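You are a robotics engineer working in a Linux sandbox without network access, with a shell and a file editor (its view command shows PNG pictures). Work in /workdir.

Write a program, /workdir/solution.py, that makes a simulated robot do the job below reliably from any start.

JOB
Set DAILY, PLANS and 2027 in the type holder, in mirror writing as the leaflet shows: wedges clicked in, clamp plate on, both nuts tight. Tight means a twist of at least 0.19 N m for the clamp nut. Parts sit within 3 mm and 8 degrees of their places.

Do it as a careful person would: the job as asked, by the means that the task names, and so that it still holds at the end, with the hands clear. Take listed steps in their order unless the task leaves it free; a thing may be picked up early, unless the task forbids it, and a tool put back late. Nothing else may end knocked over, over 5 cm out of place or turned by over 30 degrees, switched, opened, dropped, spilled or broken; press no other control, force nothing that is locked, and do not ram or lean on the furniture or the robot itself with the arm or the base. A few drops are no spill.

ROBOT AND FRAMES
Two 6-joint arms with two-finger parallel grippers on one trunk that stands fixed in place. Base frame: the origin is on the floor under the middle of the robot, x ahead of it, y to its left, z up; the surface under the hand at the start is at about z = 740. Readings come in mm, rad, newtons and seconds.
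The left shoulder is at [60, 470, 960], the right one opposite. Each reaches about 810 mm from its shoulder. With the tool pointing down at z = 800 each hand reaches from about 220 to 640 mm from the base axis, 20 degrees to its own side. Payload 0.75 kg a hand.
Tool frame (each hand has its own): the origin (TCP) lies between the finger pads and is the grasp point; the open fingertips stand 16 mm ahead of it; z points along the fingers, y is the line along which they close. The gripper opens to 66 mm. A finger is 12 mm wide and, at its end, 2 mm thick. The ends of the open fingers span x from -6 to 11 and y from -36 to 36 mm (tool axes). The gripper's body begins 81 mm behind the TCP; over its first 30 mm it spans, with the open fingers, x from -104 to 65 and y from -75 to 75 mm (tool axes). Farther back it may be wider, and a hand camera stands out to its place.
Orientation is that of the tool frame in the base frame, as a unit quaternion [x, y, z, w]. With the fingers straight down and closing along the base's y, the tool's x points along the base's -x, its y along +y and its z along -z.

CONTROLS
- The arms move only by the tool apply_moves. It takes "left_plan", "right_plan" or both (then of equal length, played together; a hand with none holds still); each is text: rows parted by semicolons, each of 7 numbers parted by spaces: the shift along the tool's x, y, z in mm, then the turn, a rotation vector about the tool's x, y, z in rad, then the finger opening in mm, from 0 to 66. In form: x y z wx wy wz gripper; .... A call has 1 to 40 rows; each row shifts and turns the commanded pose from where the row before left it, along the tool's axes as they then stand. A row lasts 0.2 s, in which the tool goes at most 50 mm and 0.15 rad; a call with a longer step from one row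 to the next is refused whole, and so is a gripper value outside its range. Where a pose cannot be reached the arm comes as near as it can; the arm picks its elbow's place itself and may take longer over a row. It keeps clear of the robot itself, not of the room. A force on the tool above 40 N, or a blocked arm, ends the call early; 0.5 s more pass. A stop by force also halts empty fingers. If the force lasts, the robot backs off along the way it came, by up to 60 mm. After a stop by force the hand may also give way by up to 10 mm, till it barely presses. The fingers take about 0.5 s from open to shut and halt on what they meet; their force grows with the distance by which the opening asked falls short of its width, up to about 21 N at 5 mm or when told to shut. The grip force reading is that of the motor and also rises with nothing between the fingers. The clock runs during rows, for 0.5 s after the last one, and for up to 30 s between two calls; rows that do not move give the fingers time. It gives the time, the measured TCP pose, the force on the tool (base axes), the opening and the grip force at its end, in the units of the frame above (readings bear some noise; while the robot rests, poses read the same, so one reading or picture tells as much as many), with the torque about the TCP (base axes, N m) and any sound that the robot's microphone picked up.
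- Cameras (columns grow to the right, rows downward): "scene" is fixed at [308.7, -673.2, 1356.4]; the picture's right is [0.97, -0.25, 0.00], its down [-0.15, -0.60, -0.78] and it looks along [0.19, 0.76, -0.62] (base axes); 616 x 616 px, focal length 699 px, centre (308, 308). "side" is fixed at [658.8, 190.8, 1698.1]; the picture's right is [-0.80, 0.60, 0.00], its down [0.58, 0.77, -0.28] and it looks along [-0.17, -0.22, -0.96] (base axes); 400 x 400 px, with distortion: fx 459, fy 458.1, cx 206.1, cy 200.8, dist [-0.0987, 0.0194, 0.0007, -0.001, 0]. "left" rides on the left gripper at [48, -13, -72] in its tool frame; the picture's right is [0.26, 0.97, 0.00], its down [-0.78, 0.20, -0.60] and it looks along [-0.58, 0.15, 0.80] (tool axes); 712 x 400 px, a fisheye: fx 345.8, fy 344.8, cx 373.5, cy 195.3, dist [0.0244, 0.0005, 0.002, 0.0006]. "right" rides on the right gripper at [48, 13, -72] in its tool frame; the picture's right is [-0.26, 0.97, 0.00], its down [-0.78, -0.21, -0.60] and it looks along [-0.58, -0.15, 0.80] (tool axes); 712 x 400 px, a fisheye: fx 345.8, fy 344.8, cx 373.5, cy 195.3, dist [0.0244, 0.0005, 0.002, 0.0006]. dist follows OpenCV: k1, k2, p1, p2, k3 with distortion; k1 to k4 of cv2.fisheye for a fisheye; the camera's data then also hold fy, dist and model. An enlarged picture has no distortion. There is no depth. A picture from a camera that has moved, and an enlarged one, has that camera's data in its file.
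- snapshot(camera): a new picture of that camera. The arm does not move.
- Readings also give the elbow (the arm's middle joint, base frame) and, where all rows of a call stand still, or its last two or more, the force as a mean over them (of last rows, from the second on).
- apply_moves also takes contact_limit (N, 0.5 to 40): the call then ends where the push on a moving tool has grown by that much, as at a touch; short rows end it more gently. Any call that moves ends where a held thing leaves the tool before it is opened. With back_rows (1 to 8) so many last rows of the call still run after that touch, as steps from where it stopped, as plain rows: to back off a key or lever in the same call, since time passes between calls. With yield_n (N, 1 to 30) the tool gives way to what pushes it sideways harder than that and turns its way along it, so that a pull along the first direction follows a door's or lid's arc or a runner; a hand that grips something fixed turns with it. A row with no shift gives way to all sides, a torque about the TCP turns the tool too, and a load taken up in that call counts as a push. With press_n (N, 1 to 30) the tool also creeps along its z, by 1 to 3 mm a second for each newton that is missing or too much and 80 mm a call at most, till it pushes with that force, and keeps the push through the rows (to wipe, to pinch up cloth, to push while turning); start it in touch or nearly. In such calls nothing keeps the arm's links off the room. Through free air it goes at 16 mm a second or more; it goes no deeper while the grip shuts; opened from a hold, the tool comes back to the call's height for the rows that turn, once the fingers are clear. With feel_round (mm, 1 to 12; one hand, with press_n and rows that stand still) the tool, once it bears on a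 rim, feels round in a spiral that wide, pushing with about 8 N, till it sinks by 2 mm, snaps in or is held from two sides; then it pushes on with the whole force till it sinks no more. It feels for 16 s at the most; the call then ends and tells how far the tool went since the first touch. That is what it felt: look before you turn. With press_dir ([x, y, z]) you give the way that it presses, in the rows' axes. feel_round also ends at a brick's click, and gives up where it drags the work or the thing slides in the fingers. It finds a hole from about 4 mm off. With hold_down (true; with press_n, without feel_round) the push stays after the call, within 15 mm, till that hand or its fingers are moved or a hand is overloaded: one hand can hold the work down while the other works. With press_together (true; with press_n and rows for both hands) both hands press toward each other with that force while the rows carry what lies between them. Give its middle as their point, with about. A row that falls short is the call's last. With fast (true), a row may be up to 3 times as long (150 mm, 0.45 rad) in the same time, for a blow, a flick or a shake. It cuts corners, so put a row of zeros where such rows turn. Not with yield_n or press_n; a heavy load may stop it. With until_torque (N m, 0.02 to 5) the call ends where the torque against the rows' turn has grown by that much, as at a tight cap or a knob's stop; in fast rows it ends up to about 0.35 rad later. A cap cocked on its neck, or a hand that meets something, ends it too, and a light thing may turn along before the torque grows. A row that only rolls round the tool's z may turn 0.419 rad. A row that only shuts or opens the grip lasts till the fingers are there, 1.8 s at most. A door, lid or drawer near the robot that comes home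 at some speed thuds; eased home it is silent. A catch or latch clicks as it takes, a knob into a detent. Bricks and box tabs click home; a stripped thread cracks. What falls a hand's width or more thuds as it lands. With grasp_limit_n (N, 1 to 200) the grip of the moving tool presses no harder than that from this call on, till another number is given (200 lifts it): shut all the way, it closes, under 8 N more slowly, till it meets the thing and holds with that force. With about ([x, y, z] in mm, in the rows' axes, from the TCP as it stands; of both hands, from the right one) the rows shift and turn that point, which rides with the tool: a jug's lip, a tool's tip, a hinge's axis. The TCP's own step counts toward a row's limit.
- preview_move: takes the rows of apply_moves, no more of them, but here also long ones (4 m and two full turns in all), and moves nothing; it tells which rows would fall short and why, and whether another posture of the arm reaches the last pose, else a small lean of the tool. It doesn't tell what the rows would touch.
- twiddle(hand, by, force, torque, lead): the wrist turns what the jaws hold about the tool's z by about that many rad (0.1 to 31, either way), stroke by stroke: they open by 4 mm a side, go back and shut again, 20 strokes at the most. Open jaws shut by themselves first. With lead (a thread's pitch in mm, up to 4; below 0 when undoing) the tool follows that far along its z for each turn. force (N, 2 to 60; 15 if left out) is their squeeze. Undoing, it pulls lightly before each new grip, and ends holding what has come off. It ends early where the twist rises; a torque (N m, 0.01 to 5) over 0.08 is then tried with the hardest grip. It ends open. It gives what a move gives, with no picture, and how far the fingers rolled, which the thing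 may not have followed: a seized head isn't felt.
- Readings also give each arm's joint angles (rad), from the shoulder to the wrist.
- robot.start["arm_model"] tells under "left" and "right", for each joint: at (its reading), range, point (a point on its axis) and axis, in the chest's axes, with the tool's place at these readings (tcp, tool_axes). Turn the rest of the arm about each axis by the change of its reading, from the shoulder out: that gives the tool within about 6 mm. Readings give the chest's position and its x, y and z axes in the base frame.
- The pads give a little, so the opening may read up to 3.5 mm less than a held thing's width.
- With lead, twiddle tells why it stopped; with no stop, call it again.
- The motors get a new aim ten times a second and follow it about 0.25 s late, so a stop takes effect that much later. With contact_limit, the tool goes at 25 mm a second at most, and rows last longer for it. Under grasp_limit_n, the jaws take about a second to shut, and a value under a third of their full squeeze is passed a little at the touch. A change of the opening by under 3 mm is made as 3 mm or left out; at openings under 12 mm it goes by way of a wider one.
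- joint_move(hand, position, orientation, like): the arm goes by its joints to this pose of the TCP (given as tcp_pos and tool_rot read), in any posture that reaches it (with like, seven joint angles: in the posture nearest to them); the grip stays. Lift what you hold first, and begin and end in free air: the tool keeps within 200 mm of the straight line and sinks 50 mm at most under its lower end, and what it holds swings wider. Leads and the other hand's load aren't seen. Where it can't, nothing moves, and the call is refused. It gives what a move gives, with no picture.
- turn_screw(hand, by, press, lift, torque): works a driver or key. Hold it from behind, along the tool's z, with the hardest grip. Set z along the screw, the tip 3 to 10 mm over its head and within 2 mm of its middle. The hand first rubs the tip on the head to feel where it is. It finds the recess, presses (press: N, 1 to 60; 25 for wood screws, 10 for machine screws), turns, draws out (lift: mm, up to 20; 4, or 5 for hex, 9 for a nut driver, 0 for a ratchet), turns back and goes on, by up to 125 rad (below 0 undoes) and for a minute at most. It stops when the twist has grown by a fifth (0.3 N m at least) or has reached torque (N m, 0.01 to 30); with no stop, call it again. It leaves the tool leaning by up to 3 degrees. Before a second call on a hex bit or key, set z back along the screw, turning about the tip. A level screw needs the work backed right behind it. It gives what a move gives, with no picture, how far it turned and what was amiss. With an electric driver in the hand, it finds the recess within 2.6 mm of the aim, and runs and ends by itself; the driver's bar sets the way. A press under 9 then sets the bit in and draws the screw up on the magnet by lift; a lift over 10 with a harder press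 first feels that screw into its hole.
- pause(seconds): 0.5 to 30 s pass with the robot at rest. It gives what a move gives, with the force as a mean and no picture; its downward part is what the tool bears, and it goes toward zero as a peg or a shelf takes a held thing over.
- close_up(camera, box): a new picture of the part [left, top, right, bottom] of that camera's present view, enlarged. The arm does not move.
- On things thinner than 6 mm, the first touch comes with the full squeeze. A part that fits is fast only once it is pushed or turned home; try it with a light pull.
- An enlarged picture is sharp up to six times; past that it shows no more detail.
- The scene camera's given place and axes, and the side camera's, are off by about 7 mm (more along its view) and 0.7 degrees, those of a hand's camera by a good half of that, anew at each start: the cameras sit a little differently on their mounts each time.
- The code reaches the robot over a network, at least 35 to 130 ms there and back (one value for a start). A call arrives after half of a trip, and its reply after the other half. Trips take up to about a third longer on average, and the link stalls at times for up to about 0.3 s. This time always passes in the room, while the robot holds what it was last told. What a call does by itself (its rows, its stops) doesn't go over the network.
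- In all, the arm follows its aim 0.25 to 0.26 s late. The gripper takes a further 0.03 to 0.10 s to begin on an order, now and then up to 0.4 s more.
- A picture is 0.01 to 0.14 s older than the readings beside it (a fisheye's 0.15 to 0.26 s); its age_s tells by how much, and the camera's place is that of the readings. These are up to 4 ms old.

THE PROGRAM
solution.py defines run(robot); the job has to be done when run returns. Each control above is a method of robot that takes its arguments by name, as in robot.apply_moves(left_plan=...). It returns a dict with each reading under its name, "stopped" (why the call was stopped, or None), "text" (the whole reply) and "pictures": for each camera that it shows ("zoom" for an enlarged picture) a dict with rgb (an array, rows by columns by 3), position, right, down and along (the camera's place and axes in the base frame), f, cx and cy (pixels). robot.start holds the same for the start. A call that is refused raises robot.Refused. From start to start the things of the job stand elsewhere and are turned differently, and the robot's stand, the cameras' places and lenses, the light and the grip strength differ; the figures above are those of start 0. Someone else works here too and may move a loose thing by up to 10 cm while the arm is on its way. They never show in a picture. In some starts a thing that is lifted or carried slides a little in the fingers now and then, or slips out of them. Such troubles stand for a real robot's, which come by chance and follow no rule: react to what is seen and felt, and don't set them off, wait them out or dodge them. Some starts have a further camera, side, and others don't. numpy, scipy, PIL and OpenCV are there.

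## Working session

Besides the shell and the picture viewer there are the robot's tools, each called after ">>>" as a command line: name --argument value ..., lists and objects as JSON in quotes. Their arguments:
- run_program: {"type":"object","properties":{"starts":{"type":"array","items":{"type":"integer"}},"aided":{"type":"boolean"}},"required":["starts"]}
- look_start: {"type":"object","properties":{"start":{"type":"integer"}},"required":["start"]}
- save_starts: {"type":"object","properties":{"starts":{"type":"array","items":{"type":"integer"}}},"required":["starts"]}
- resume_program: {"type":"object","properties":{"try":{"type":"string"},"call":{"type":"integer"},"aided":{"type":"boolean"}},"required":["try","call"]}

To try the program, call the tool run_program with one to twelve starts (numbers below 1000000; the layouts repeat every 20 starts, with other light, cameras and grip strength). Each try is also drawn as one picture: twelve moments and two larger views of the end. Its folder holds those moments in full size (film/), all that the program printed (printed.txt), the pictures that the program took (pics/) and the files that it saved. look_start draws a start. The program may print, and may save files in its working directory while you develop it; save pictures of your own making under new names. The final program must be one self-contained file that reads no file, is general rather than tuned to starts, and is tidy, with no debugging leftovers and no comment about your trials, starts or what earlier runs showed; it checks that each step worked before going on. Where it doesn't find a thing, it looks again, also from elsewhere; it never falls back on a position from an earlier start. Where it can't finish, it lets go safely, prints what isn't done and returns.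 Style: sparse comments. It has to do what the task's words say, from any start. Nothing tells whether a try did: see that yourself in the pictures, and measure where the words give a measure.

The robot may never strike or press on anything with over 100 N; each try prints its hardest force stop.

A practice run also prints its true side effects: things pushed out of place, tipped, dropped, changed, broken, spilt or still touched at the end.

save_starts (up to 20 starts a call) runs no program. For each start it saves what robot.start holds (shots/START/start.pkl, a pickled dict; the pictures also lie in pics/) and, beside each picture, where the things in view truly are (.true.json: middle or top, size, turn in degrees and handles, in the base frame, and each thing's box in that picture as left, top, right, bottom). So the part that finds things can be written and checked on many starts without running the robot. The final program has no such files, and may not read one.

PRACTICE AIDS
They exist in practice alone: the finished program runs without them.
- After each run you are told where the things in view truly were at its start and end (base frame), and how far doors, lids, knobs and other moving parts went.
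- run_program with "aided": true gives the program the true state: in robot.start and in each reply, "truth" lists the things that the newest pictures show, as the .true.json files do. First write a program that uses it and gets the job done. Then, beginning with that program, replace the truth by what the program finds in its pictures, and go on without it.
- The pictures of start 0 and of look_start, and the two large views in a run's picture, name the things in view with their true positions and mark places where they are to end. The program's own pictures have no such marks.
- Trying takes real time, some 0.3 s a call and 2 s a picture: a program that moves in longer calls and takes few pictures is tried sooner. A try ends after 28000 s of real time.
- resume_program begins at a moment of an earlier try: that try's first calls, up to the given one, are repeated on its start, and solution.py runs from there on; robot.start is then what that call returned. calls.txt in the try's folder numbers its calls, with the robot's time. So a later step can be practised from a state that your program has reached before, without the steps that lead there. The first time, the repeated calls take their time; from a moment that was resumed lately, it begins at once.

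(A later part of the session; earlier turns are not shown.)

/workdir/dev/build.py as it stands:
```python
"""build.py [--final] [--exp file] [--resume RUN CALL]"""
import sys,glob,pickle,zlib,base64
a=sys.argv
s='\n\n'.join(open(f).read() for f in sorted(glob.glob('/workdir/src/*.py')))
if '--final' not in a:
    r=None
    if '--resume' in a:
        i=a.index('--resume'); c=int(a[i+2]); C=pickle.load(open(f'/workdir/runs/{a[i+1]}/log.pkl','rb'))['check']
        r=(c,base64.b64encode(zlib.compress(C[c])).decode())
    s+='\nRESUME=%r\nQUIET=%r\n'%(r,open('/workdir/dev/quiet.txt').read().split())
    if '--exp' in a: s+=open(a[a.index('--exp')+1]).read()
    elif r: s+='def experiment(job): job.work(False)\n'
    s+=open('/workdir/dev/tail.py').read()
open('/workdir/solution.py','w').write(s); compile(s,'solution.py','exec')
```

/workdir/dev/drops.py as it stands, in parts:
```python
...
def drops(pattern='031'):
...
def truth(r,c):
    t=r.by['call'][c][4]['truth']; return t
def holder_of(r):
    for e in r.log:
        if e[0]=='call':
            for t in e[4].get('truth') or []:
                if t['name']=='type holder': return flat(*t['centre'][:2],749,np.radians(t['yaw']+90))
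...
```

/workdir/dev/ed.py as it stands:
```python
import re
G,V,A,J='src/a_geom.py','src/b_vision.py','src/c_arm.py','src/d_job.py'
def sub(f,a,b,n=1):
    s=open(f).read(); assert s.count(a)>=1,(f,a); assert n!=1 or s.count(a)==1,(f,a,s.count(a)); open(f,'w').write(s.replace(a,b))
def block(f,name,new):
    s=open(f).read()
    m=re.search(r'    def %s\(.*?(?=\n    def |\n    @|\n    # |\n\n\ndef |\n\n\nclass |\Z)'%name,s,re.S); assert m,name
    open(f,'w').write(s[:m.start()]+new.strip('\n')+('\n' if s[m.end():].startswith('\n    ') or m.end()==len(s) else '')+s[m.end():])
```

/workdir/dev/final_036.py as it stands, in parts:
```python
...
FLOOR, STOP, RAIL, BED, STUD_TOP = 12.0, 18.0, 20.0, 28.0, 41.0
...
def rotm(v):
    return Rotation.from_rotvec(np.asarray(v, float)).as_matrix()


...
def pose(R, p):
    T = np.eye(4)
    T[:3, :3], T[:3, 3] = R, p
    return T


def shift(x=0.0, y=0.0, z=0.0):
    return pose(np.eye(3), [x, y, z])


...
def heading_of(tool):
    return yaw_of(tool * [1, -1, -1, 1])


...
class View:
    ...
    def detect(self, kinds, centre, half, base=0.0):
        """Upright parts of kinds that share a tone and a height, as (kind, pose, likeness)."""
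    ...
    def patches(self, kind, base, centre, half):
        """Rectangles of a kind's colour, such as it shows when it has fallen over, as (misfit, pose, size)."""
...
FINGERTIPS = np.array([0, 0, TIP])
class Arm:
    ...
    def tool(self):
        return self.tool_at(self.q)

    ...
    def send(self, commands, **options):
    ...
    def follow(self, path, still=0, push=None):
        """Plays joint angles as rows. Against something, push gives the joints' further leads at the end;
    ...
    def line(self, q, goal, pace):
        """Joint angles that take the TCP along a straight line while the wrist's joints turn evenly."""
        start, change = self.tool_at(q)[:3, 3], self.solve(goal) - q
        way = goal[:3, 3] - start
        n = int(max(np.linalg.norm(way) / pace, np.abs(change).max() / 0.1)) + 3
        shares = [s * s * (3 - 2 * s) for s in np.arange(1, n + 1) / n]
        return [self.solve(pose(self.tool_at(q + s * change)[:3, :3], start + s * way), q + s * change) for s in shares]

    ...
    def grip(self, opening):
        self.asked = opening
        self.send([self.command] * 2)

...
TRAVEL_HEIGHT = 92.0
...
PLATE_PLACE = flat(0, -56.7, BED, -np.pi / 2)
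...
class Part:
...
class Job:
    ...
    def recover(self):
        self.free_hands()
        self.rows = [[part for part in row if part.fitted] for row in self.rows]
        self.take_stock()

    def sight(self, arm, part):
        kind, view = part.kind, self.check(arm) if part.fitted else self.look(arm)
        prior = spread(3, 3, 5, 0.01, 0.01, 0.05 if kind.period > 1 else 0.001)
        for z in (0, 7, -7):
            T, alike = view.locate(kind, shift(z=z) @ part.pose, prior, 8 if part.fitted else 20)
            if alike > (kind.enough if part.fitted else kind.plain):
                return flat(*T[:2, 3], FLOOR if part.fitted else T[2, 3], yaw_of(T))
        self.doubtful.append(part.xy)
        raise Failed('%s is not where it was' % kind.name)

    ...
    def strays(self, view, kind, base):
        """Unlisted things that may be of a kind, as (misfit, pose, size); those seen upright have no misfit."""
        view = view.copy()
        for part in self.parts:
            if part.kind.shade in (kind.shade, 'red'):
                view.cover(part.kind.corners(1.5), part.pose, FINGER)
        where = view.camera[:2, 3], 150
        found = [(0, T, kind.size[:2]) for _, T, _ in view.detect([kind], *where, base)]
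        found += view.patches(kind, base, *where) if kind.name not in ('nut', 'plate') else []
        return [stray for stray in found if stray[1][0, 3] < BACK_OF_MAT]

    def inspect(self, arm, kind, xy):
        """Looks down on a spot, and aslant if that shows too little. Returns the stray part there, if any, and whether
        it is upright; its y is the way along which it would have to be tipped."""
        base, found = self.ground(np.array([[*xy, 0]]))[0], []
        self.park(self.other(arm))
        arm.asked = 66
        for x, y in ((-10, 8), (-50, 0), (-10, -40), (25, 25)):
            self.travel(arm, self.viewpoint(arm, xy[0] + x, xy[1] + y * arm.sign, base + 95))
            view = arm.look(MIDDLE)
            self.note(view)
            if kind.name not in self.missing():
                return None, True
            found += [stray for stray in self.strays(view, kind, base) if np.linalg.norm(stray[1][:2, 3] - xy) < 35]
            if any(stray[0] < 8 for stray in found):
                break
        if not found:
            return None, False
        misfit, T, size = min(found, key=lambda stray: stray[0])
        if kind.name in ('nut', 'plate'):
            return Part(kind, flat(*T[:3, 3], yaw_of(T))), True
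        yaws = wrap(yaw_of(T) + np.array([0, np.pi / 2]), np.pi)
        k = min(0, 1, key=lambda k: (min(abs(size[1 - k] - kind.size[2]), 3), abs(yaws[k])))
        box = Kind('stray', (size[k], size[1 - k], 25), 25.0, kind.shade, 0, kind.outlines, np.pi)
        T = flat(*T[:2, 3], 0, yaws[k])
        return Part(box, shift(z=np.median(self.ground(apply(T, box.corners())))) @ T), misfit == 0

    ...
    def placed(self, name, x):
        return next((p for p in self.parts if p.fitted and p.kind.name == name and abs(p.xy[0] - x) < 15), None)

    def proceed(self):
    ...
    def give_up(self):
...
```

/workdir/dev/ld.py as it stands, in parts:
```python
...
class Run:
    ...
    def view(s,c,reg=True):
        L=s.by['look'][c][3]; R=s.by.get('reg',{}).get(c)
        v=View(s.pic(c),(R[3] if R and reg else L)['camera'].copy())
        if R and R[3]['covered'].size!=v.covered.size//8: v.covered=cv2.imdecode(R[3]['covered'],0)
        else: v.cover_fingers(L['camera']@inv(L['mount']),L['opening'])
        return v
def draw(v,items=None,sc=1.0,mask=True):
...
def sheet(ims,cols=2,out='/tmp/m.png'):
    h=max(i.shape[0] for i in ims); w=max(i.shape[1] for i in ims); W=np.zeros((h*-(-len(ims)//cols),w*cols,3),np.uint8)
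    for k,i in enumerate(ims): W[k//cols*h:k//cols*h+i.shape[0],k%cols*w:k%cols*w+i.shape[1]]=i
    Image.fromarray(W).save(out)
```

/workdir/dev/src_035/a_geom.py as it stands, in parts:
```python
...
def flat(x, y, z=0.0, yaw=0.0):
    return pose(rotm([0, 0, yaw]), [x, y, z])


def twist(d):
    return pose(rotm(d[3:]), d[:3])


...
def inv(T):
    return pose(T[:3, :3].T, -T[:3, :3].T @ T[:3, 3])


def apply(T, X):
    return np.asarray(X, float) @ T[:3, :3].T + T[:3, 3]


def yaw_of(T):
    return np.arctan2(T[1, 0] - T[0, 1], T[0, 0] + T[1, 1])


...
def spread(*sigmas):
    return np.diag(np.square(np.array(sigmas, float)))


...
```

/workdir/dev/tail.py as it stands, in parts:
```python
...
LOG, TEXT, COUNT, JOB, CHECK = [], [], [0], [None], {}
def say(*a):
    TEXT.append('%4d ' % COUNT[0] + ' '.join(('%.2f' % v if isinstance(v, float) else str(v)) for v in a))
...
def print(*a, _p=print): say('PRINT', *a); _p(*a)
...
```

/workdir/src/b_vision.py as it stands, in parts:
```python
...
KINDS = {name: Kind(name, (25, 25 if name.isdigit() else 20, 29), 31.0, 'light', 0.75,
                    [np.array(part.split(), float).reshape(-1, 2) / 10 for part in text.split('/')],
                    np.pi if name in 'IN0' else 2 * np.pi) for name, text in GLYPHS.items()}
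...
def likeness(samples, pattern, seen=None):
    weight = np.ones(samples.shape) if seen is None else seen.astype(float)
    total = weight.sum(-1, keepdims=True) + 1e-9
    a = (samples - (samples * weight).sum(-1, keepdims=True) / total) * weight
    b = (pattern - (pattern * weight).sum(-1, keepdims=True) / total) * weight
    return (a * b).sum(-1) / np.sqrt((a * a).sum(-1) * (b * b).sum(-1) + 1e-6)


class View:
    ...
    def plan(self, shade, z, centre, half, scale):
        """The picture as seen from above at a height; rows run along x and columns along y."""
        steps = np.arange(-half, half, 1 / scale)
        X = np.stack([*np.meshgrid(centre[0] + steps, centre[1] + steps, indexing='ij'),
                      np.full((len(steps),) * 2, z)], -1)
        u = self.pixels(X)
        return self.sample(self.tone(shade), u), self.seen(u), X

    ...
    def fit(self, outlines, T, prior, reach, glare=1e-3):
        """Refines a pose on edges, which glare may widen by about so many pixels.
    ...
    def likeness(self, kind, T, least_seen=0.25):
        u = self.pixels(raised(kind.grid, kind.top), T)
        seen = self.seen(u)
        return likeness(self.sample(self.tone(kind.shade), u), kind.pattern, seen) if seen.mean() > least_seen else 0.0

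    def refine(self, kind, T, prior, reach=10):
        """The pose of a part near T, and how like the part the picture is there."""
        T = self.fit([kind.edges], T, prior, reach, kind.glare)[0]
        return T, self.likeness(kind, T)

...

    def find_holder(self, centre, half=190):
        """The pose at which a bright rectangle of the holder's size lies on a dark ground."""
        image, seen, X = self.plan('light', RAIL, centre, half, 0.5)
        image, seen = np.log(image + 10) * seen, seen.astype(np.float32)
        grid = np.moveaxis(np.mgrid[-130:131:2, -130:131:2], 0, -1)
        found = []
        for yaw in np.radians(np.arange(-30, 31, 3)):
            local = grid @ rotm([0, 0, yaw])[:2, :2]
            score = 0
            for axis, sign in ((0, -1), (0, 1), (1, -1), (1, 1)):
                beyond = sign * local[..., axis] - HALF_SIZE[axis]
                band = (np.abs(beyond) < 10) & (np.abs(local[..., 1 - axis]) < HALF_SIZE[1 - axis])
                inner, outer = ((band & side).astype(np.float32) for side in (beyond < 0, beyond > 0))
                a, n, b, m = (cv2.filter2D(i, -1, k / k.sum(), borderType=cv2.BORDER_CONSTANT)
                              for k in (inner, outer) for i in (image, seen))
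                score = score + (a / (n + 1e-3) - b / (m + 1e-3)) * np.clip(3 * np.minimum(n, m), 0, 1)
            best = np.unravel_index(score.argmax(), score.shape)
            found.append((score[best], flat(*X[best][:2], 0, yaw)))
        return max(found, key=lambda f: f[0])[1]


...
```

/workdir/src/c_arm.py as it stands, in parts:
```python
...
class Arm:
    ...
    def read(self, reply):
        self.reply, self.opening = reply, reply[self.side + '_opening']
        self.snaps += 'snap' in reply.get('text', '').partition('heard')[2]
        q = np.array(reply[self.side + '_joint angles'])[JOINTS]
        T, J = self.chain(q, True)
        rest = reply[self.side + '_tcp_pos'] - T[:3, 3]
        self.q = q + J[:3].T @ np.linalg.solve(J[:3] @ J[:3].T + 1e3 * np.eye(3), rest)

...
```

```bash
cd /workdir && cat dev/slips.py; python3 dev/slips.py 2>&1 | cut -c1-150 | tail -45; ls -d runs/0{21,22,26,30,34,35}_* | wc -l
```

```text
import glob,pickle,re,sys,numpy as np
for d in sorted(glob.glob('/workdir/runs/0[23]*')):
    try: txt=open(d+'/log.txt').read().split('\n')
    except: continue
    ev=[(i,l) for i,l in enumerate(txt) if '>>' in l and 'held thing' in l]
    if not ev: continue
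    L=pickle.load(open(d+'/log.pkl','rb'))['log']; calls={e[1]:e for e in L if e[0]=='call'}
    for i,l in ev:
        c=int(l.split()[0]); row=int(re.search(r'row (\d+)',l).group(1)); side=re.search(r'\((\w+) hand',l).group(1)
        pk=[x for x in txt[:i] if '== pick' in x][-1].split()
        g=[x for x in txt[:i] if 'grip %s 0'%side[0] in x][-1].split()
        gc=int(g[0]); e=calls[c]; n=len(e[3][side+'_plan'].split(';'))
        p0=np.array(calls[gc][4][side+'_tcp_pos']); p=np.array(e[4][side+'_tcp_pos'])
        heard=re.findall(r'heard[^\n]*',e[4]['text'])
        print(d[14:].ljust(15),c,pk[-1].ljust(6),'pick#%d'%sum('== pick' in x for x in txt[:i]),'calls since grip',c-gc,'row %d/%d'%(row,n),'dt %.1f'%(e[4]['t']-calls[gc][4]['t']),'moved',np.round(p-p0),'F',g[5],heard)
026_start33     598 nut    pick#20 calls since grip 1 row 25/39 dt 9.2 moved [-6. -4. -2.] F 32.80 []
026_start34     710 nut    pick#22 calls since grip 1 row 32/39 dt 12.1 moved [-10.  -3.  -2.] F 27.60 []
026_start34     716 nut    pick#22 calls since grip 1 row 31/39 dt 11.1 moved [-14.  -0.  -1.] F 28.10 []
026_start34     1032 nut    pick#23 calls since grip 1 row 39/39 dt 12.7 moved [-6. -1. -2.] F 28.70 []
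026_start36     307 L      pick#11 calls since grip 1 row 5/21 dt 1.9 moved [ 1.  0. 57.] F 28.80 []
026_start36     338 L      pick#12 calls since grip 1 row 6/21 dt 2.1 moved [ 3. -2. 58.] F 29.00 []
026_start36     436 7      pick#16 calls since grip 1 row 6/27 dt 2.1 moved [ 2.  0. 59.] F 29.30 []
026_start36     883 nut    pick#26 calls since grip 1 row 29/39 dt 10.1 moved [-11.  -4.  -2.] F 28.80 []
026_start37     319 7      pick#13 calls since grip 1 row 5/27 dt 2.2 moved [-1. -0. 60.] F 33.20 []
026_start37     395 0      pick#16 calls since grip 1 row 13/21 dt 3.7 moved [ -2. 138.  58.] F 32.70 []
026_start37     599 nut    pick#23 calls since grip 1 row 5/24 dt 2.1 moved [-2.  3. 62.] F 33.40 []
027_start22     103 nut    pick#2 calls since grip 2 row 6/12 dt 4.0 moved [  6. -12.   1.] F 30.20 []
027_start36     563 nut    pick#3 calls since grip 1 row 12/23 dt 4.2 moved [3. 2. 0.] F 28.60 []
030_start1001   58 L      pick#2 calls since grip 1 row 5/16 dt 2.0 moved [ 0. -0. 58.] F 28.20 []
030_start1001   381 0      pick#15 calls since grip 1 row 5/24 dt 2.0 moved [ 2. -1. 60.] F 28.20 []
030_start1003   275 A      pick#12 calls since grip 1 row 11/23 dt 3.1 moved [ -5. -76.  63.] F 32.10 []
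030_start1005   57 L      pick#2 calls since grip 1 row 5/19 dt 2.1 moved [ 0. -1. 59.] F 23.30 []
030_start1005   301 7      pick#13 calls since grip 1 row 6/24 dt 2.1 moved [ 2.  0. 58.] F 24.20 []
030_start1005   621 nut    pick#25 calls since grip 1 row 5/24 dt 2.0 moved [ 0.  0. 61.] F 23.80 []
030_start1005   894 nut    pick#27 calls since grip 1 row 4/12 dt 2.3 moved [ 4. -0.  3.] F 23.80 []
030_start1006   237 L      pick#10 calls since grip 1 row 17/24 dt 4.4 moved [  37. -228.   61.] F 32.80 []
030_start1009   184 D      pick#8 calls since grip 1 row 6/26 dt 2.0 moved [ 2.  0. 58.] F 33.20 []
030_start1009   577 nut    pick#23 calls since grip 1 row 13/24 dt 3.6 moved [-88.  78.  74.] F 33.20 []
030_start1010   61 Y      pick#2 calls since grip 1 row 12/22 dt 3.5 moved [48. 96. 61.] F 32.80 []
032_start2008   35 Y      pick#1 calls since grip 1 row 13/13 dt 4.0 moved [ 49. 113.  58.] F 33.00 []
032_start2008   249 fallen pick#7 calls since grip 1 row 7/40 dt 2.3 moved [ 0. -0. 67.] F 33.20 []
032_start2011   157 Y      pick#4 calls since grip 1 row 13/19 dt 4.0 moved [ 55. 145.  58.] F 33.00 []
032_start2011   273 L      pick#8 calls since grip 1 row 6/12 dt 2.0 moved [ 2.  6. 40.] F 32.70 []
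032_start2013   232 fallen pick#7 calls since grip 1 row 6/26 dt 2.1 moved [-1.  0. 65.] F 33.20 []
032_start2013   725 fallen pick#22 calls since grip 1 row 7/26 dt 2.2 moved [ 0.  1. 68.] F 32.90 []
034_start1012   345 2      pick#14 calls since grip 1 row 7/19 dt 2.4 moved [  0. -12.  64.] F 32.70 []
034_start1016   81 I      pick#3 calls since grip 1 row 6/22 dt 2.0 moved [ 0.  0. 56.] F 33.60 []
034_start1016   318 7      pick#13 calls since grip 1 row 5/27 dt 2.0 moved [ 3.  0. 58.] F 32.80 []
034_start1016   400 0      pick#16 calls since grip 1 row 5/24 dt 2.0 moved [ 4. -0. 59.] F 33.10 []
034_start1016   619 plate  pick#23 calls since grip 1 row 7/27 dt 2.2 moved [ 0. -1. 67.] F 32.80 []
034_start1017   171 S      pick#7 calls since grip 1 row 6/13 dt 2.0 moved [-1. -1. 59.] F 20.90 []
034_start1017   375 0      pick#15 calls since grip 1 row 5/24 dt 2.0 moved [ 2. -1. 63.] F 21.10 []
034_start1017   629 plate  pick#23 calls since grip 1 row 7/27 dt 2.3 moved [ 0. -3. 70.] F 21.30 []
034_start1020   536 plate  pick#20 calls since grip 1 row 12/28 dt 3.5 moved [-38. -84.  70.] F 32.00 []
034_start1021   277 A      pick#10 calls since grip 1 row 5/23 dt 2.0 moved [-0. -0. 58.] F 26.50 []
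034_start1022   275 7      pick#11 calls since grip 5 row 3/3 dt 10.6 moved [-60. 332.  34.] F 28.40 []
035_start1024   831 nut    pick#23 calls since grip 1 row 11/12 dt 4.8 moved [-1.  3.  7.] F 30.90 []
035_start1032   157 D      pick#6 calls since grip 1 row 5/26 dt 2.0 moved [ 1.  1. 59.] F 22.80 []
035_start1033   757 nut    pick#21 calls since grip 4 row 1/4 dt 5.2 moved [0. 1. 5.] F 27.90 []
035_start1035   809 nut    pick#24 calls since grip 1 row 12/12 dt 4.5 moved [-1.  2.  6.] F 32.80 []
64
```

```bash
cd /workdir && cat dev/ld.py dev/off.py dev/drops.py dev/show.py | cut -c1-220; for s in 2014 2018 2020 2024; do echo == $s; grep -n -E "DROP|== inspect|== rescue|PRINT" runs/033_start$s/log.txt | cut -c1-100 | sed -n 3,12p; done
```

```text
import sys,pickle,time,glob,json,os
from PIL import Image
for _f in sorted(glob.glob('/workdir/src/*.py')): exec(compile(open(_f).read(),_f,'exec'))
np.set_printoptions(precision=1,suppress=True,linewidth=200,floatmode='fixed')
class Run:
    def __init__(s,name):
        s.dir=sorted(glob.glob('/workdir/runs/%s*'%name))[0]; D=pickle.load(open(s.dir+'/log.pkl','rb')); s.log,s.check=D['log'],D['check']
        fs=[f for f in sorted(glob.glob(s.dir+'/pics/*.png'),key=lambda f:int(os.path.basename(f).split('_')[0])) if not os.path.basename(f).startswith('000_')]
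        cs=[e[1] for e in s.log if e[0]=='call' and e[2] in('snapshot','close_up')]
        s.file=dict(zip(cs[::-1],fs[::-1])); s.by={}
        for e in s.log: s.by.setdefault(e[0],{})[e[1]]=e
    def pic(s,c):
        f=s.file[c]; p=json.load(open(f[:-4]+'.json')); p['rgb']=np.array(Image.open(f).convert('RGB')); return p
    def view(s,c,reg=True):
        L=s.by['look'][c][3]; R=s.by.get('reg',{}).get(c)
        v=View(s.pic(c),(R[3] if R and reg else L)['camera'].copy())
        if R and R[3]['covered'].size!=v.covered.size//8: v.covered=cv2.imdecode(R[3]['covered'],0)
        else: v.cover_fingers(L['camera']@inv(L['mount']),L['opening'])
        return v
def draw(v,items=None,sc=1.0,mask=True):
    im=v.picture['rgb'].copy()
    if mask: im[cv2.morphologyEx(v.covered,cv2.MORPH_GRADIENT,np.ones((2,2),np.uint8))>0]=(0,0,255)
    im=cv2.resize(im,None,fx=sc,fy=sc,interpolation=cv2.INTER_CUBIC)
    if items is None: items=[(HOLDER.X[HOLDER.in_sight(v.camera[:3,3])],np.eye(4))]
    for X,T in items:
        for u in v.pixels(X,T):
            if np.abs(u).max()<3000: cv2.circle(im,tuple(int(round(a)) for a in ((u+.5)*sc-.5)*8),6,(0,255,0),-1,cv2.LINE_AA,3)
    return im
def sheet(ims,cols=2,out='/tmp/m.png'):
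    h=max(i.shape[0] for i in ims); w=max(i.shape[1] for i in ims); W=np.zeros((h*-(-len(ims)//cols),w*cols,3),np.uint8)
    for k,i in enumerate(ims): W[k//cols*h:k//cols*h+i.shape[0],k%cols*w:k%cols*w+i.shape[1]]=i
    Image.fromarray(W).save(out)
exec(open('/workdir/dev/ld.py').read())
import zlib, base64
RESUME=None; QUIET=[]
_t=open('/workdir/dev/tail.py').read()
exec(_t[_t.index('def dump(job)'):_t.index('def mark(name)')])
class Fake:
    def __init__(s,start): s.start=start
def offline(run,call):
    r=Run(run); c=max(k for k,e in r.by['call'].items() if k<=call and 'left_opening' in e[4])
    return r,load(r.check[call],Fake(r.by['call'][c][4]))
exec(open('/workdir/dev/ld.py').read())
import re
def drops(pattern='031'):
    out=[]
    for d in sorted(glob.glob('/workdir/runs/%s*'%pattern)):
        r=Run(os.path.basename(d))
        for l in open(d+'/log.txt'):
            m=re.match(r' *(\d+) DROP (\w+) (\w+) \[ *(\S+) +(\S+)\]',l)
            if m:
                c=int(m.group(1)); looks=[k for k in sorted(r.by['look']) if k>c][:3]
                out.append((r,m.group(2),m.group(3),np.array([float(m.group(4)),float(m.group(5))]),looks))
    return out
if __name__=='__main__':
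    D=drops(); ims=[]
    for i,(r,name,side,xy,looks) in enumerate(D):
        v=r.view(looks[1]); u=v.pixels([*xy,20]); 
        im=np.pad(v.picture['rgb'],((200,200),(200,200),(0,0)))[int(u[1])+60:int(u[1])+340,int(u[0])+60:int(u[0])+340]
        im=cv2.resize(im,(150,150),interpolation=cv2.INTER_AREA); cv2.putText(im,'%d %s'%(i,name),(2,12),0,0.45,(0,255,0),1); ims.append(im)
    sheet(ims,11)
def truth(r,c):
    t=r.by['call'][c][4]['truth']; return t
def holder_of(r):
    for e in r.log:
        if e[0]=='call':
            for t in e[4].get('truth') or []:
                if t['name']=='type holder': return flat(*t['centre'][:2],749,np.radians(t['yaw']+90))
LONG={'7':'figure seven','2':'figure two','0':'figure zero'}
def true_drop(r,name,xy,looks):
    H=holder_of(r); nm=LONG.get(name,'letter '+name.lower())+' block'
    c=[t for k in looks for t in truth(r,k) if t['name']==nm]
    c=[(np.linalg.norm(apply(inv(H),t['centre'])[:2]-xy),i,t) for i,t in enumerate(c)]
    if not c: return None
    t=min(c)[2]; return dict(t,centre=apply(inv(H),t['centre']),z=np.array(t['foot_top_z'])-749)
# show.py RUN cols scale calls...   (negative scale: no overlay)
exec(open('/workdir/dev/ld.py').read())
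r=Run(sys.argv[1]); sc=float(sys.argv[3]); ims=[]
for c in map(int,sys.argv[4:]):
    if c in r.by.get('look',{}) and sc>0: im=draw(r.view(c),sc=sc)
    else: im=cv2.resize(r.pic(c)['rgb'],None,fx=abs(sc),fy=abs(sc),interpolation=cv2.INTER_AREA if abs(sc)<1 else cv2.INTER_CUBIC)
    cv2.putText(im,str(c),(4,18),0,0.6,(255,255,255),2); ims.append(im)
sheet(ims,int(sys.argv[2]))
== 2014
114:  78 DROP plate left [27.2  0.1 78.2]
230: 151 == rescue plate
238: 151 == inspect left plate
259: 165 PRINT Trouble no grip on stray
375: 237 == rescue plate
381: 237 == inspect left plate
406: 255 PRINT Trouble no grip on stray
522: 327 == rescue plate
528: 327 == inspect left plate
549: 341 PRINT Trouble no grip on stray
== 2018
180: 112 == inspect right wedge
212: 131 == inspect right wedge
245: 149 == inspect right wedge
272: 167 == inspect right wedge
278: 169 PRINT RECOVERED wedge
295: 185 DROP plate left [77.3 98.3 77.0]
412: 258 == rescue plate
418: 258 == inspect left plate
431: 266 PRINT Trouble plate not found
547: 337 == rescue plate
== 2020
118:  81 DROP plate left [31.0 -0.4 78.1]
235: 154 == rescue plate
242: 154 == inspect left plate
265: 169 PRINT Trouble no grip on stray
383: 241 == rescue plate
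389: 241 == inspect left plate
415: 260 PRINT Trouble no grip on stray
532: 332 == rescue plate
538: 332 == inspect left plate
559: 347 PRINT Trouble no grip on stray
== 2024
115:  78 DROP plate left [42.3 20.8 79.7]
234: 151 == rescue plate
240: 151 == inspect left plate
262: 165 PRINT Trouble no grip on stray
381: 237 == rescue plate
387: 237 == inspect left plate
412: 254 PRINT Trouble no grip on stray
531: 326 == rescue plate
537: 326 == inspect left plate
559: 340 PRINT Trouble no grip on stray
```

```bash
cd /workdir && cat > /tmp/p1.py <<'EOF'
exec(open('/workdir/dev/drops.py').read())
ims=[]
for s,c0 in ((2014,151),(2018,258),(2020,154),(2024,151)):
    r=Run('033_start%d'%s); ls=[k for k in sorted(r.by['look']) if k>c0][:2]
    H=holder_of(r)
    t=[t for k in ls for t in (truth(r,k) or []) if t['name']=='clamp plate']
    print(s,ls,t[:1])
    for c in ls: ims.append(cv2.resize(draw(r.view(c),[]),(400,400)))
sheet(ims,4)
EOF
python3 /tmp/p1.py | cut -c1-420
```

```text
2014 [153, 155] [{'name': 'clamp plate', 'centre': [501.0, -7.0, 776.0], 'size': [64.0, 124.0, 16.0], 'yaw': -69.0, 'tilt': 0, 'foot_top_z': [768.0, 784.0]}]
2018 [260, 262] [{'name': 'clamp plate', 'centre': [552.0, 97.0, 772.0], 'size': [64.0, 124.0, 16.0], 'yaw': -37.0, 'tilt': 13, 'foot_top_z': [749.0, 794.0]}]
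2020 [156, 158] [{'name': 'clamp plate', 'centre': [511.0, 9.0, 776.0], 'size': [64.0, 124.0, 16.0], 'yaw': -71.0, 'tilt': 0, 'foot_top_z': [768.0, 784.0]}]
2024 [153, 155] [{'name': 'clamp plate', 'centre': [524.0, 32.0, 776.0], 'size': [64.0, 124.0, 16.0], 'yaw': -63.0, 'tilt': 0, 'foot_top_z': [768.0, 784.0]}]
```

View /tmp/m.png

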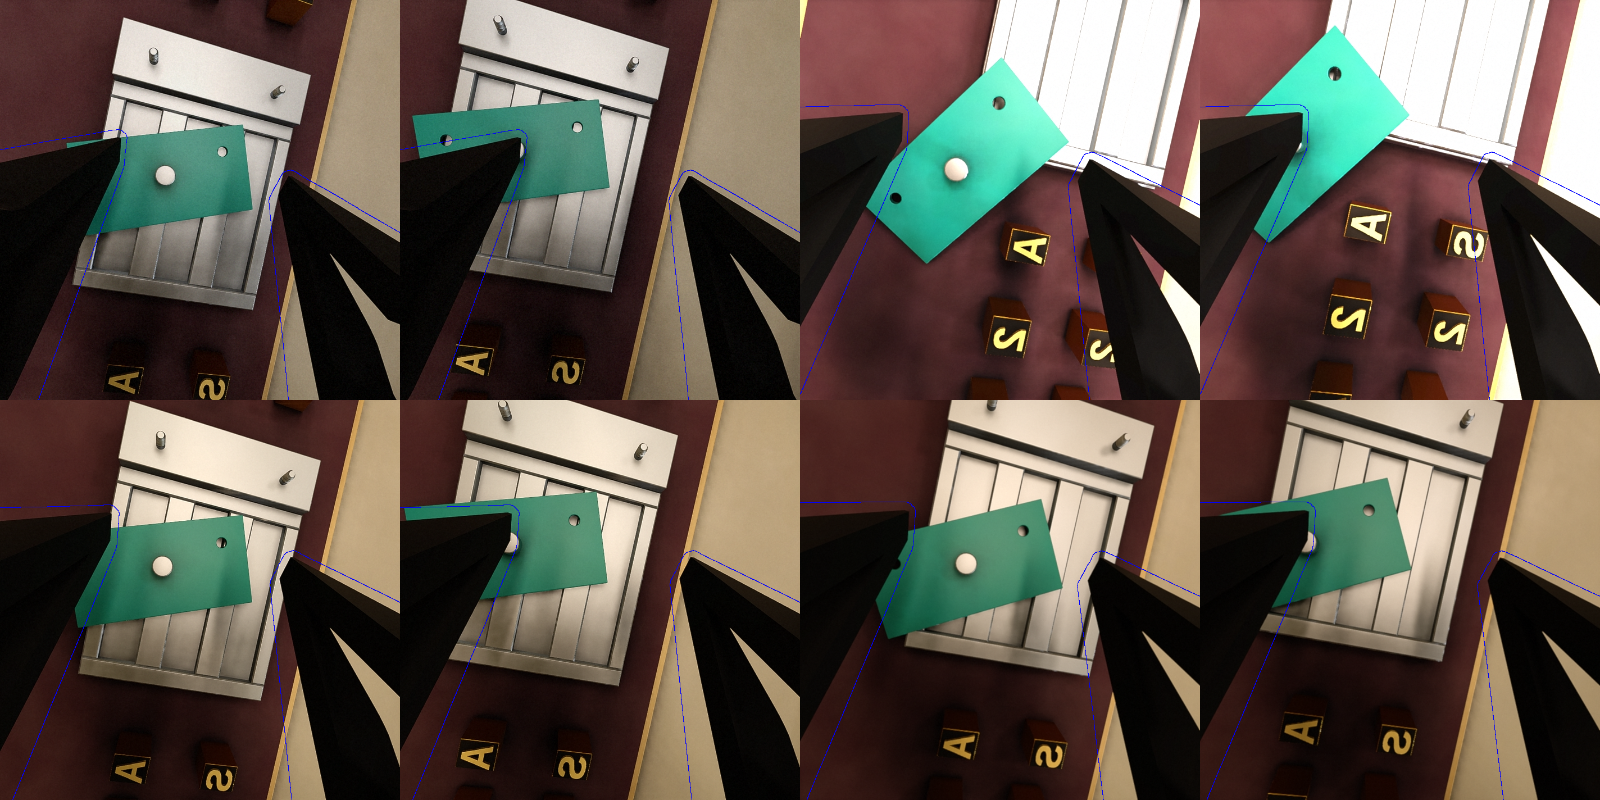

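```bash
cd /workdir && cp -r src dev/src_036 && cat > /tmp/t3.py <<'EOF'
exec(open('dev/ed.py').read())
sub(V,'''    def find_holder(self''','''    def slabs(self, kind, base, centre, half):
        """Poses of a flat part that may lie aslant, from the outline of its colour."""
        image, seen, X = self.plan(kind.shade, base + kind.top, centre, half, 1.0)
        mask, clear = ((image > 30) & seen).T.astype(np.uint8), ndi.binary_erosion(seen, iterations=3)
        found = []
        for contour in cv2.findContours(mask, cv2.RETR_EXTERNAL, cv2.CHAIN_APPROX_NONE)[0]:
            middle, size, angle = cv2.minAreaRect(contour)
            rim = X[tuple(contour[:, 0].T)][clear[tuple(contour[:, 0].T)]]
            if cv2.contourArea(contour) < 0.4 * kind.area or len(rim) < 200:
                continue
            start = flat(*X[0, 0, :2] + middle, base, np.radians(angle + 90 * (size[0] > size[1])))

            def residual(d):
                eye, points = (apply(inv(start @ twist(d)), P) for P in (self.camera[:3, 3], rim))
                points = eye + (points - eye) * (eye[2] - kind.top) / (eye[2] - points[:, 2:])
                return np.r_[(np.abs(points[:, :2]) - kind.size[:2] / 2).max(1), 5 * d[3:5]]
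            T = start @ twist(least_squares(residual, np.zeros(6), loss='soft_l1', x_scale='jac').x)
            prior = spread(2, 2, 4, 0.05, 0.05, 0.03)
            fits = [self.refine(kind, T @ flat(0, 0, 0, yaw), prior) for yaw in (0, np.pi)]
            found.append(max(fits, key=lambda fit: fit[1]))
        return [T for T, alike in found if alike > kind.plain]

    def find_holder(self''')
EOF
python3 /tmp/t3.py; cat > /tmp/p2.py <<'EOF'
exec(open('/workdir/dev/drops.py').read())
K=KINDS['plate']
for s,c0 in ((2014,151),(2018,258),(2020,154),(2024,151)):
    r=Run('033_start%d'%s); ls=[k for k in sorted(r.by['look']) if k>c0][:4]
    H=holder_of(r)
    t=[t for k in ls for t in (truth(r,k) or []) if t['name']=='clamp plate'][0]
    print(s,apply(inv(H),t['centre']),t['yaw']-np.degrees(yaw_of(H)),t['tilt'])
    for c in ls:
        v=r.view(c); t0=time.time()
        for base in (0,32):
            for T in v.slabs(K,base,v.camera[:2,3],150): print('   ',c,base,apply(T,[0,0,8]),'%.0f tilt %.0f like %.2f'%(np.degrees(yaw_of(T)),np.degrees(np.arccos(T[2,2])),v.likeness(K,T)), '%.1fs'%(time.time()-t0))
EOF
python3 /tmp/p2.py
```

```text
2014 [20.1  5.7 27.0] -70.0 0
    153 0 [20.4  5.5 27.8] -70 tilt 1 like 0.85 0.1s
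    153 32 [20.4  5.5 27.8] -70 tilt 1 like 0.85 0.1s
    155 0 [19.9  3.7 27.5] -70 tilt 1 like 0.96 0.1s
    155 32 [19.9  3.8 27.5] -70 tilt 1 like 0.96 0.1s
    157 0 [18.5  4.9 27.5] -70 tilt 1 like 0.89 0.1s
    157 32 [18.5  4.9 27.5] -70 tilt 1 like 0.89 0.1s
    171 0 [27.0 -5.8 26.9] -75 tilt 1 like 0.87 0.1s
    171 32 [27.0 -5.8 26.9] -75 tilt 1 like 0.87 0.1s
2018 [ 71.1 112.6  23.0] -35.0 13
    260 0 [ 72.3 110.3  21.9] -36 tilt 11 like 0.88 0.1s
    260 32 [ 72.3 110.3  21.9] -36 tilt 11 like 0.88 0.1s
    262 0 [ 72.1 111.0  21.8] -36 tilt 11 like 0.97 0.1s
    264 0 [ 72.6 110.6  20.5] -36 tilt 11 like 0.78 0.1s
    264 32 [ 72.6 110.6  20.5] -36 tilt 11 like 0.78 0.1s
    266 0 [ 72.2 109.5  22.1] -35 tilt 11 like 0.86 0.1s
    266 32 [ 72.2 109.5  22.1] -35 tilt 11 like 0.86 0.1s
2020 [26.0  9.0 27.0] -71.0 0
    156 0 [25.7  8.1 27.7] -70 tilt 1 like 0.86 0.1s
    156 32 [25.7  8.1 27.7] -70 tilt 1 like 0.86 0.1s
    158 0 [25.6  9.3 27.6] -70 tilt 1 like 0.97 0.1s
    160 0 [26.6  8.5 26.6] -71 tilt 1 like 0.89 0.1s
    160 32 [26.6  8.5 26.6] -71 tilt 1 like 0.89 0.2s
    175 0 [30.6 -1.1 26.7] -72 tilt 1 like 0.86 0.1s
    175 32 [30.6 -1.1 26.6] -72 tilt 1 like 0.86 0.1s
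2024 [39.0 32.0 27.0] -63.0 0
    153 0 [38.6 30.7 27.1] -62 tilt 1 like 0.86 0.1s
    153 32 [38.6 30.6 27.1] -62 tilt 1 like 0.86 0.1s
    157 0 [39.5 31.7 25.9] -62 tilt 1 like 0.88 0.1s
    157 32 [39.5 31.7 25.9] -62 tilt 1 like 0.88 0.1s
    171 0 [43.0 23.2 27.9] -58 tilt 2 like 0.88 0.1s
```

```bash
cd /workdir && cat > /tmp/t4.py <<'EOF'
exec(open('dev/ed.py').read())
sub(V,'''        mask, clear = ((image > 30) & seen).T.astype(np.uint8), ndi.binary_erosion(seen, iterations=3)
        found = []
''','''        mask = (image * seen > max(30, 0.4 * (image * seen).max())).T.astype(np.uint8)
        found, clear = [], ndi.binary_erosion(seen, iterations=3)
''')
sub(J,'''        found = [(0, T, kind.size[:2]) for _, T, _ in view.detect([kind], *where, base)]
        found += view.patches(kind, base, *where) if kind.name not in ('nut', 'plate') else []
''','''        if kind.name == 'plate':
            found = [(0, T, kind.size[:2]) for T in view.slabs(kind, base, *where)]
        else:
            found = [(0, flat(*T[:3, 3], yaw_of(T)), kind.size[:2]) for _, T, _ in view.detect([kind], *where, base)]
            found += view.patches(kind, base, *where) if kind.name != 'nut' else []
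''')
sub(J,"return Part(kind, flat(*T[:3, 3], yaw_of(T))), True","return Part(kind, T), True")
sub(J,"""                return flat(*T[:2, 3], FLOOR if part.fitted else T[2, 3], yaw_of(T))
""","""                R = rotm([0, 0, yaw_of(T @ inv(part.pose))]) @ part.pose[:3, :3]
                return pose(R, [*T[:2, 3], FLOOR if part.fitted else T[2, 3]])
""")
EOF
python3 /tmp/t4.py; python3 /tmp/p2.py | grep -c like; cat > dev/e12.py <<'EOF'
import random
def let_fall(job, arm, rng, goal, lo):
    up = arm.line(arm.q, shift(z=70 if arm.part.kind.name == 'plate' else TRAVEL_HEIGHT - arm.tool[2, 3]) @ arm.tool, 22)
    over = arm.line(up[-1], goal, 22)
    i = min(int(rng.uniform(lo, 1.0) * len(over)), len(over) - 1)
    arm.follow(up + over[:i + 1], 1)
    arm.grip(arm.opening + 8); arm.send([arm.command] * 3)
    say('DROP', arm.part.kind.name, arm.side, apply(arm.tool, FINGERTIPS))
class Dropped(Exception): pass
def experiment(job):
    rng = random.Random(int(sum(job.robot.start['left_tcp_pos']) * 10))
    job.tighten = lambda part: setattr(part, 'secured', True)
    left = {'plate': 3, 'nut': 2}; armed = [None]
    pick, set_plate, start_nut = job.pick, job.set_plate, job.start_nut
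    def my_pick(arm, part, local):
        pick(arm, part, local)
        import sys
        if sys._getframe(1).f_code.co_name in ('set_plate', 'start_nut') and left[part.kind.name] > 0:
            left[part.kind.name] -= 1
            if part.kind.name == 'plate': let_fall(job, arm, rng, shift(z=47) @ PLATE_PLACE @ inv(arm.held), 0.25)
            else:
                held = arm.held @ flat(0, 0, 0, heading_of(inv(arm.held)) - np.radians(58))
                goal = flat(*armed[0], 60) @ inv(held)
                let_fall(job, arm, rng, shift(z=TRAVEL_HEIGHT - goal[2, 3]) @ goal, 0.4)
            raise Dropped(part.kind.name)
    def my_start(stud):
        if armed[0] not in (None, stud): left['nut'] = 2
        armed[0] = stud
        return start_nut(stud)
    job.pick, job.start_nut = my_pick, my_start
    setbacks = 0
    while setbacks < 3:
        try:
            job.recover(); job.proceed(); print('ALL DONE'); return
        except Dropped as e:
            print('dropped', e); setbacks = 0
        except (Failed, job.robot.Refused) as e:
            print('T:', str(e)[:60]); setbacks += bool(job.placed('wedge', -45))
            if len(TEXT) > 9000: break
    job.give_up()
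EOF
python3 dev/build.py --exp dev/e12.py
```

```text
27
```

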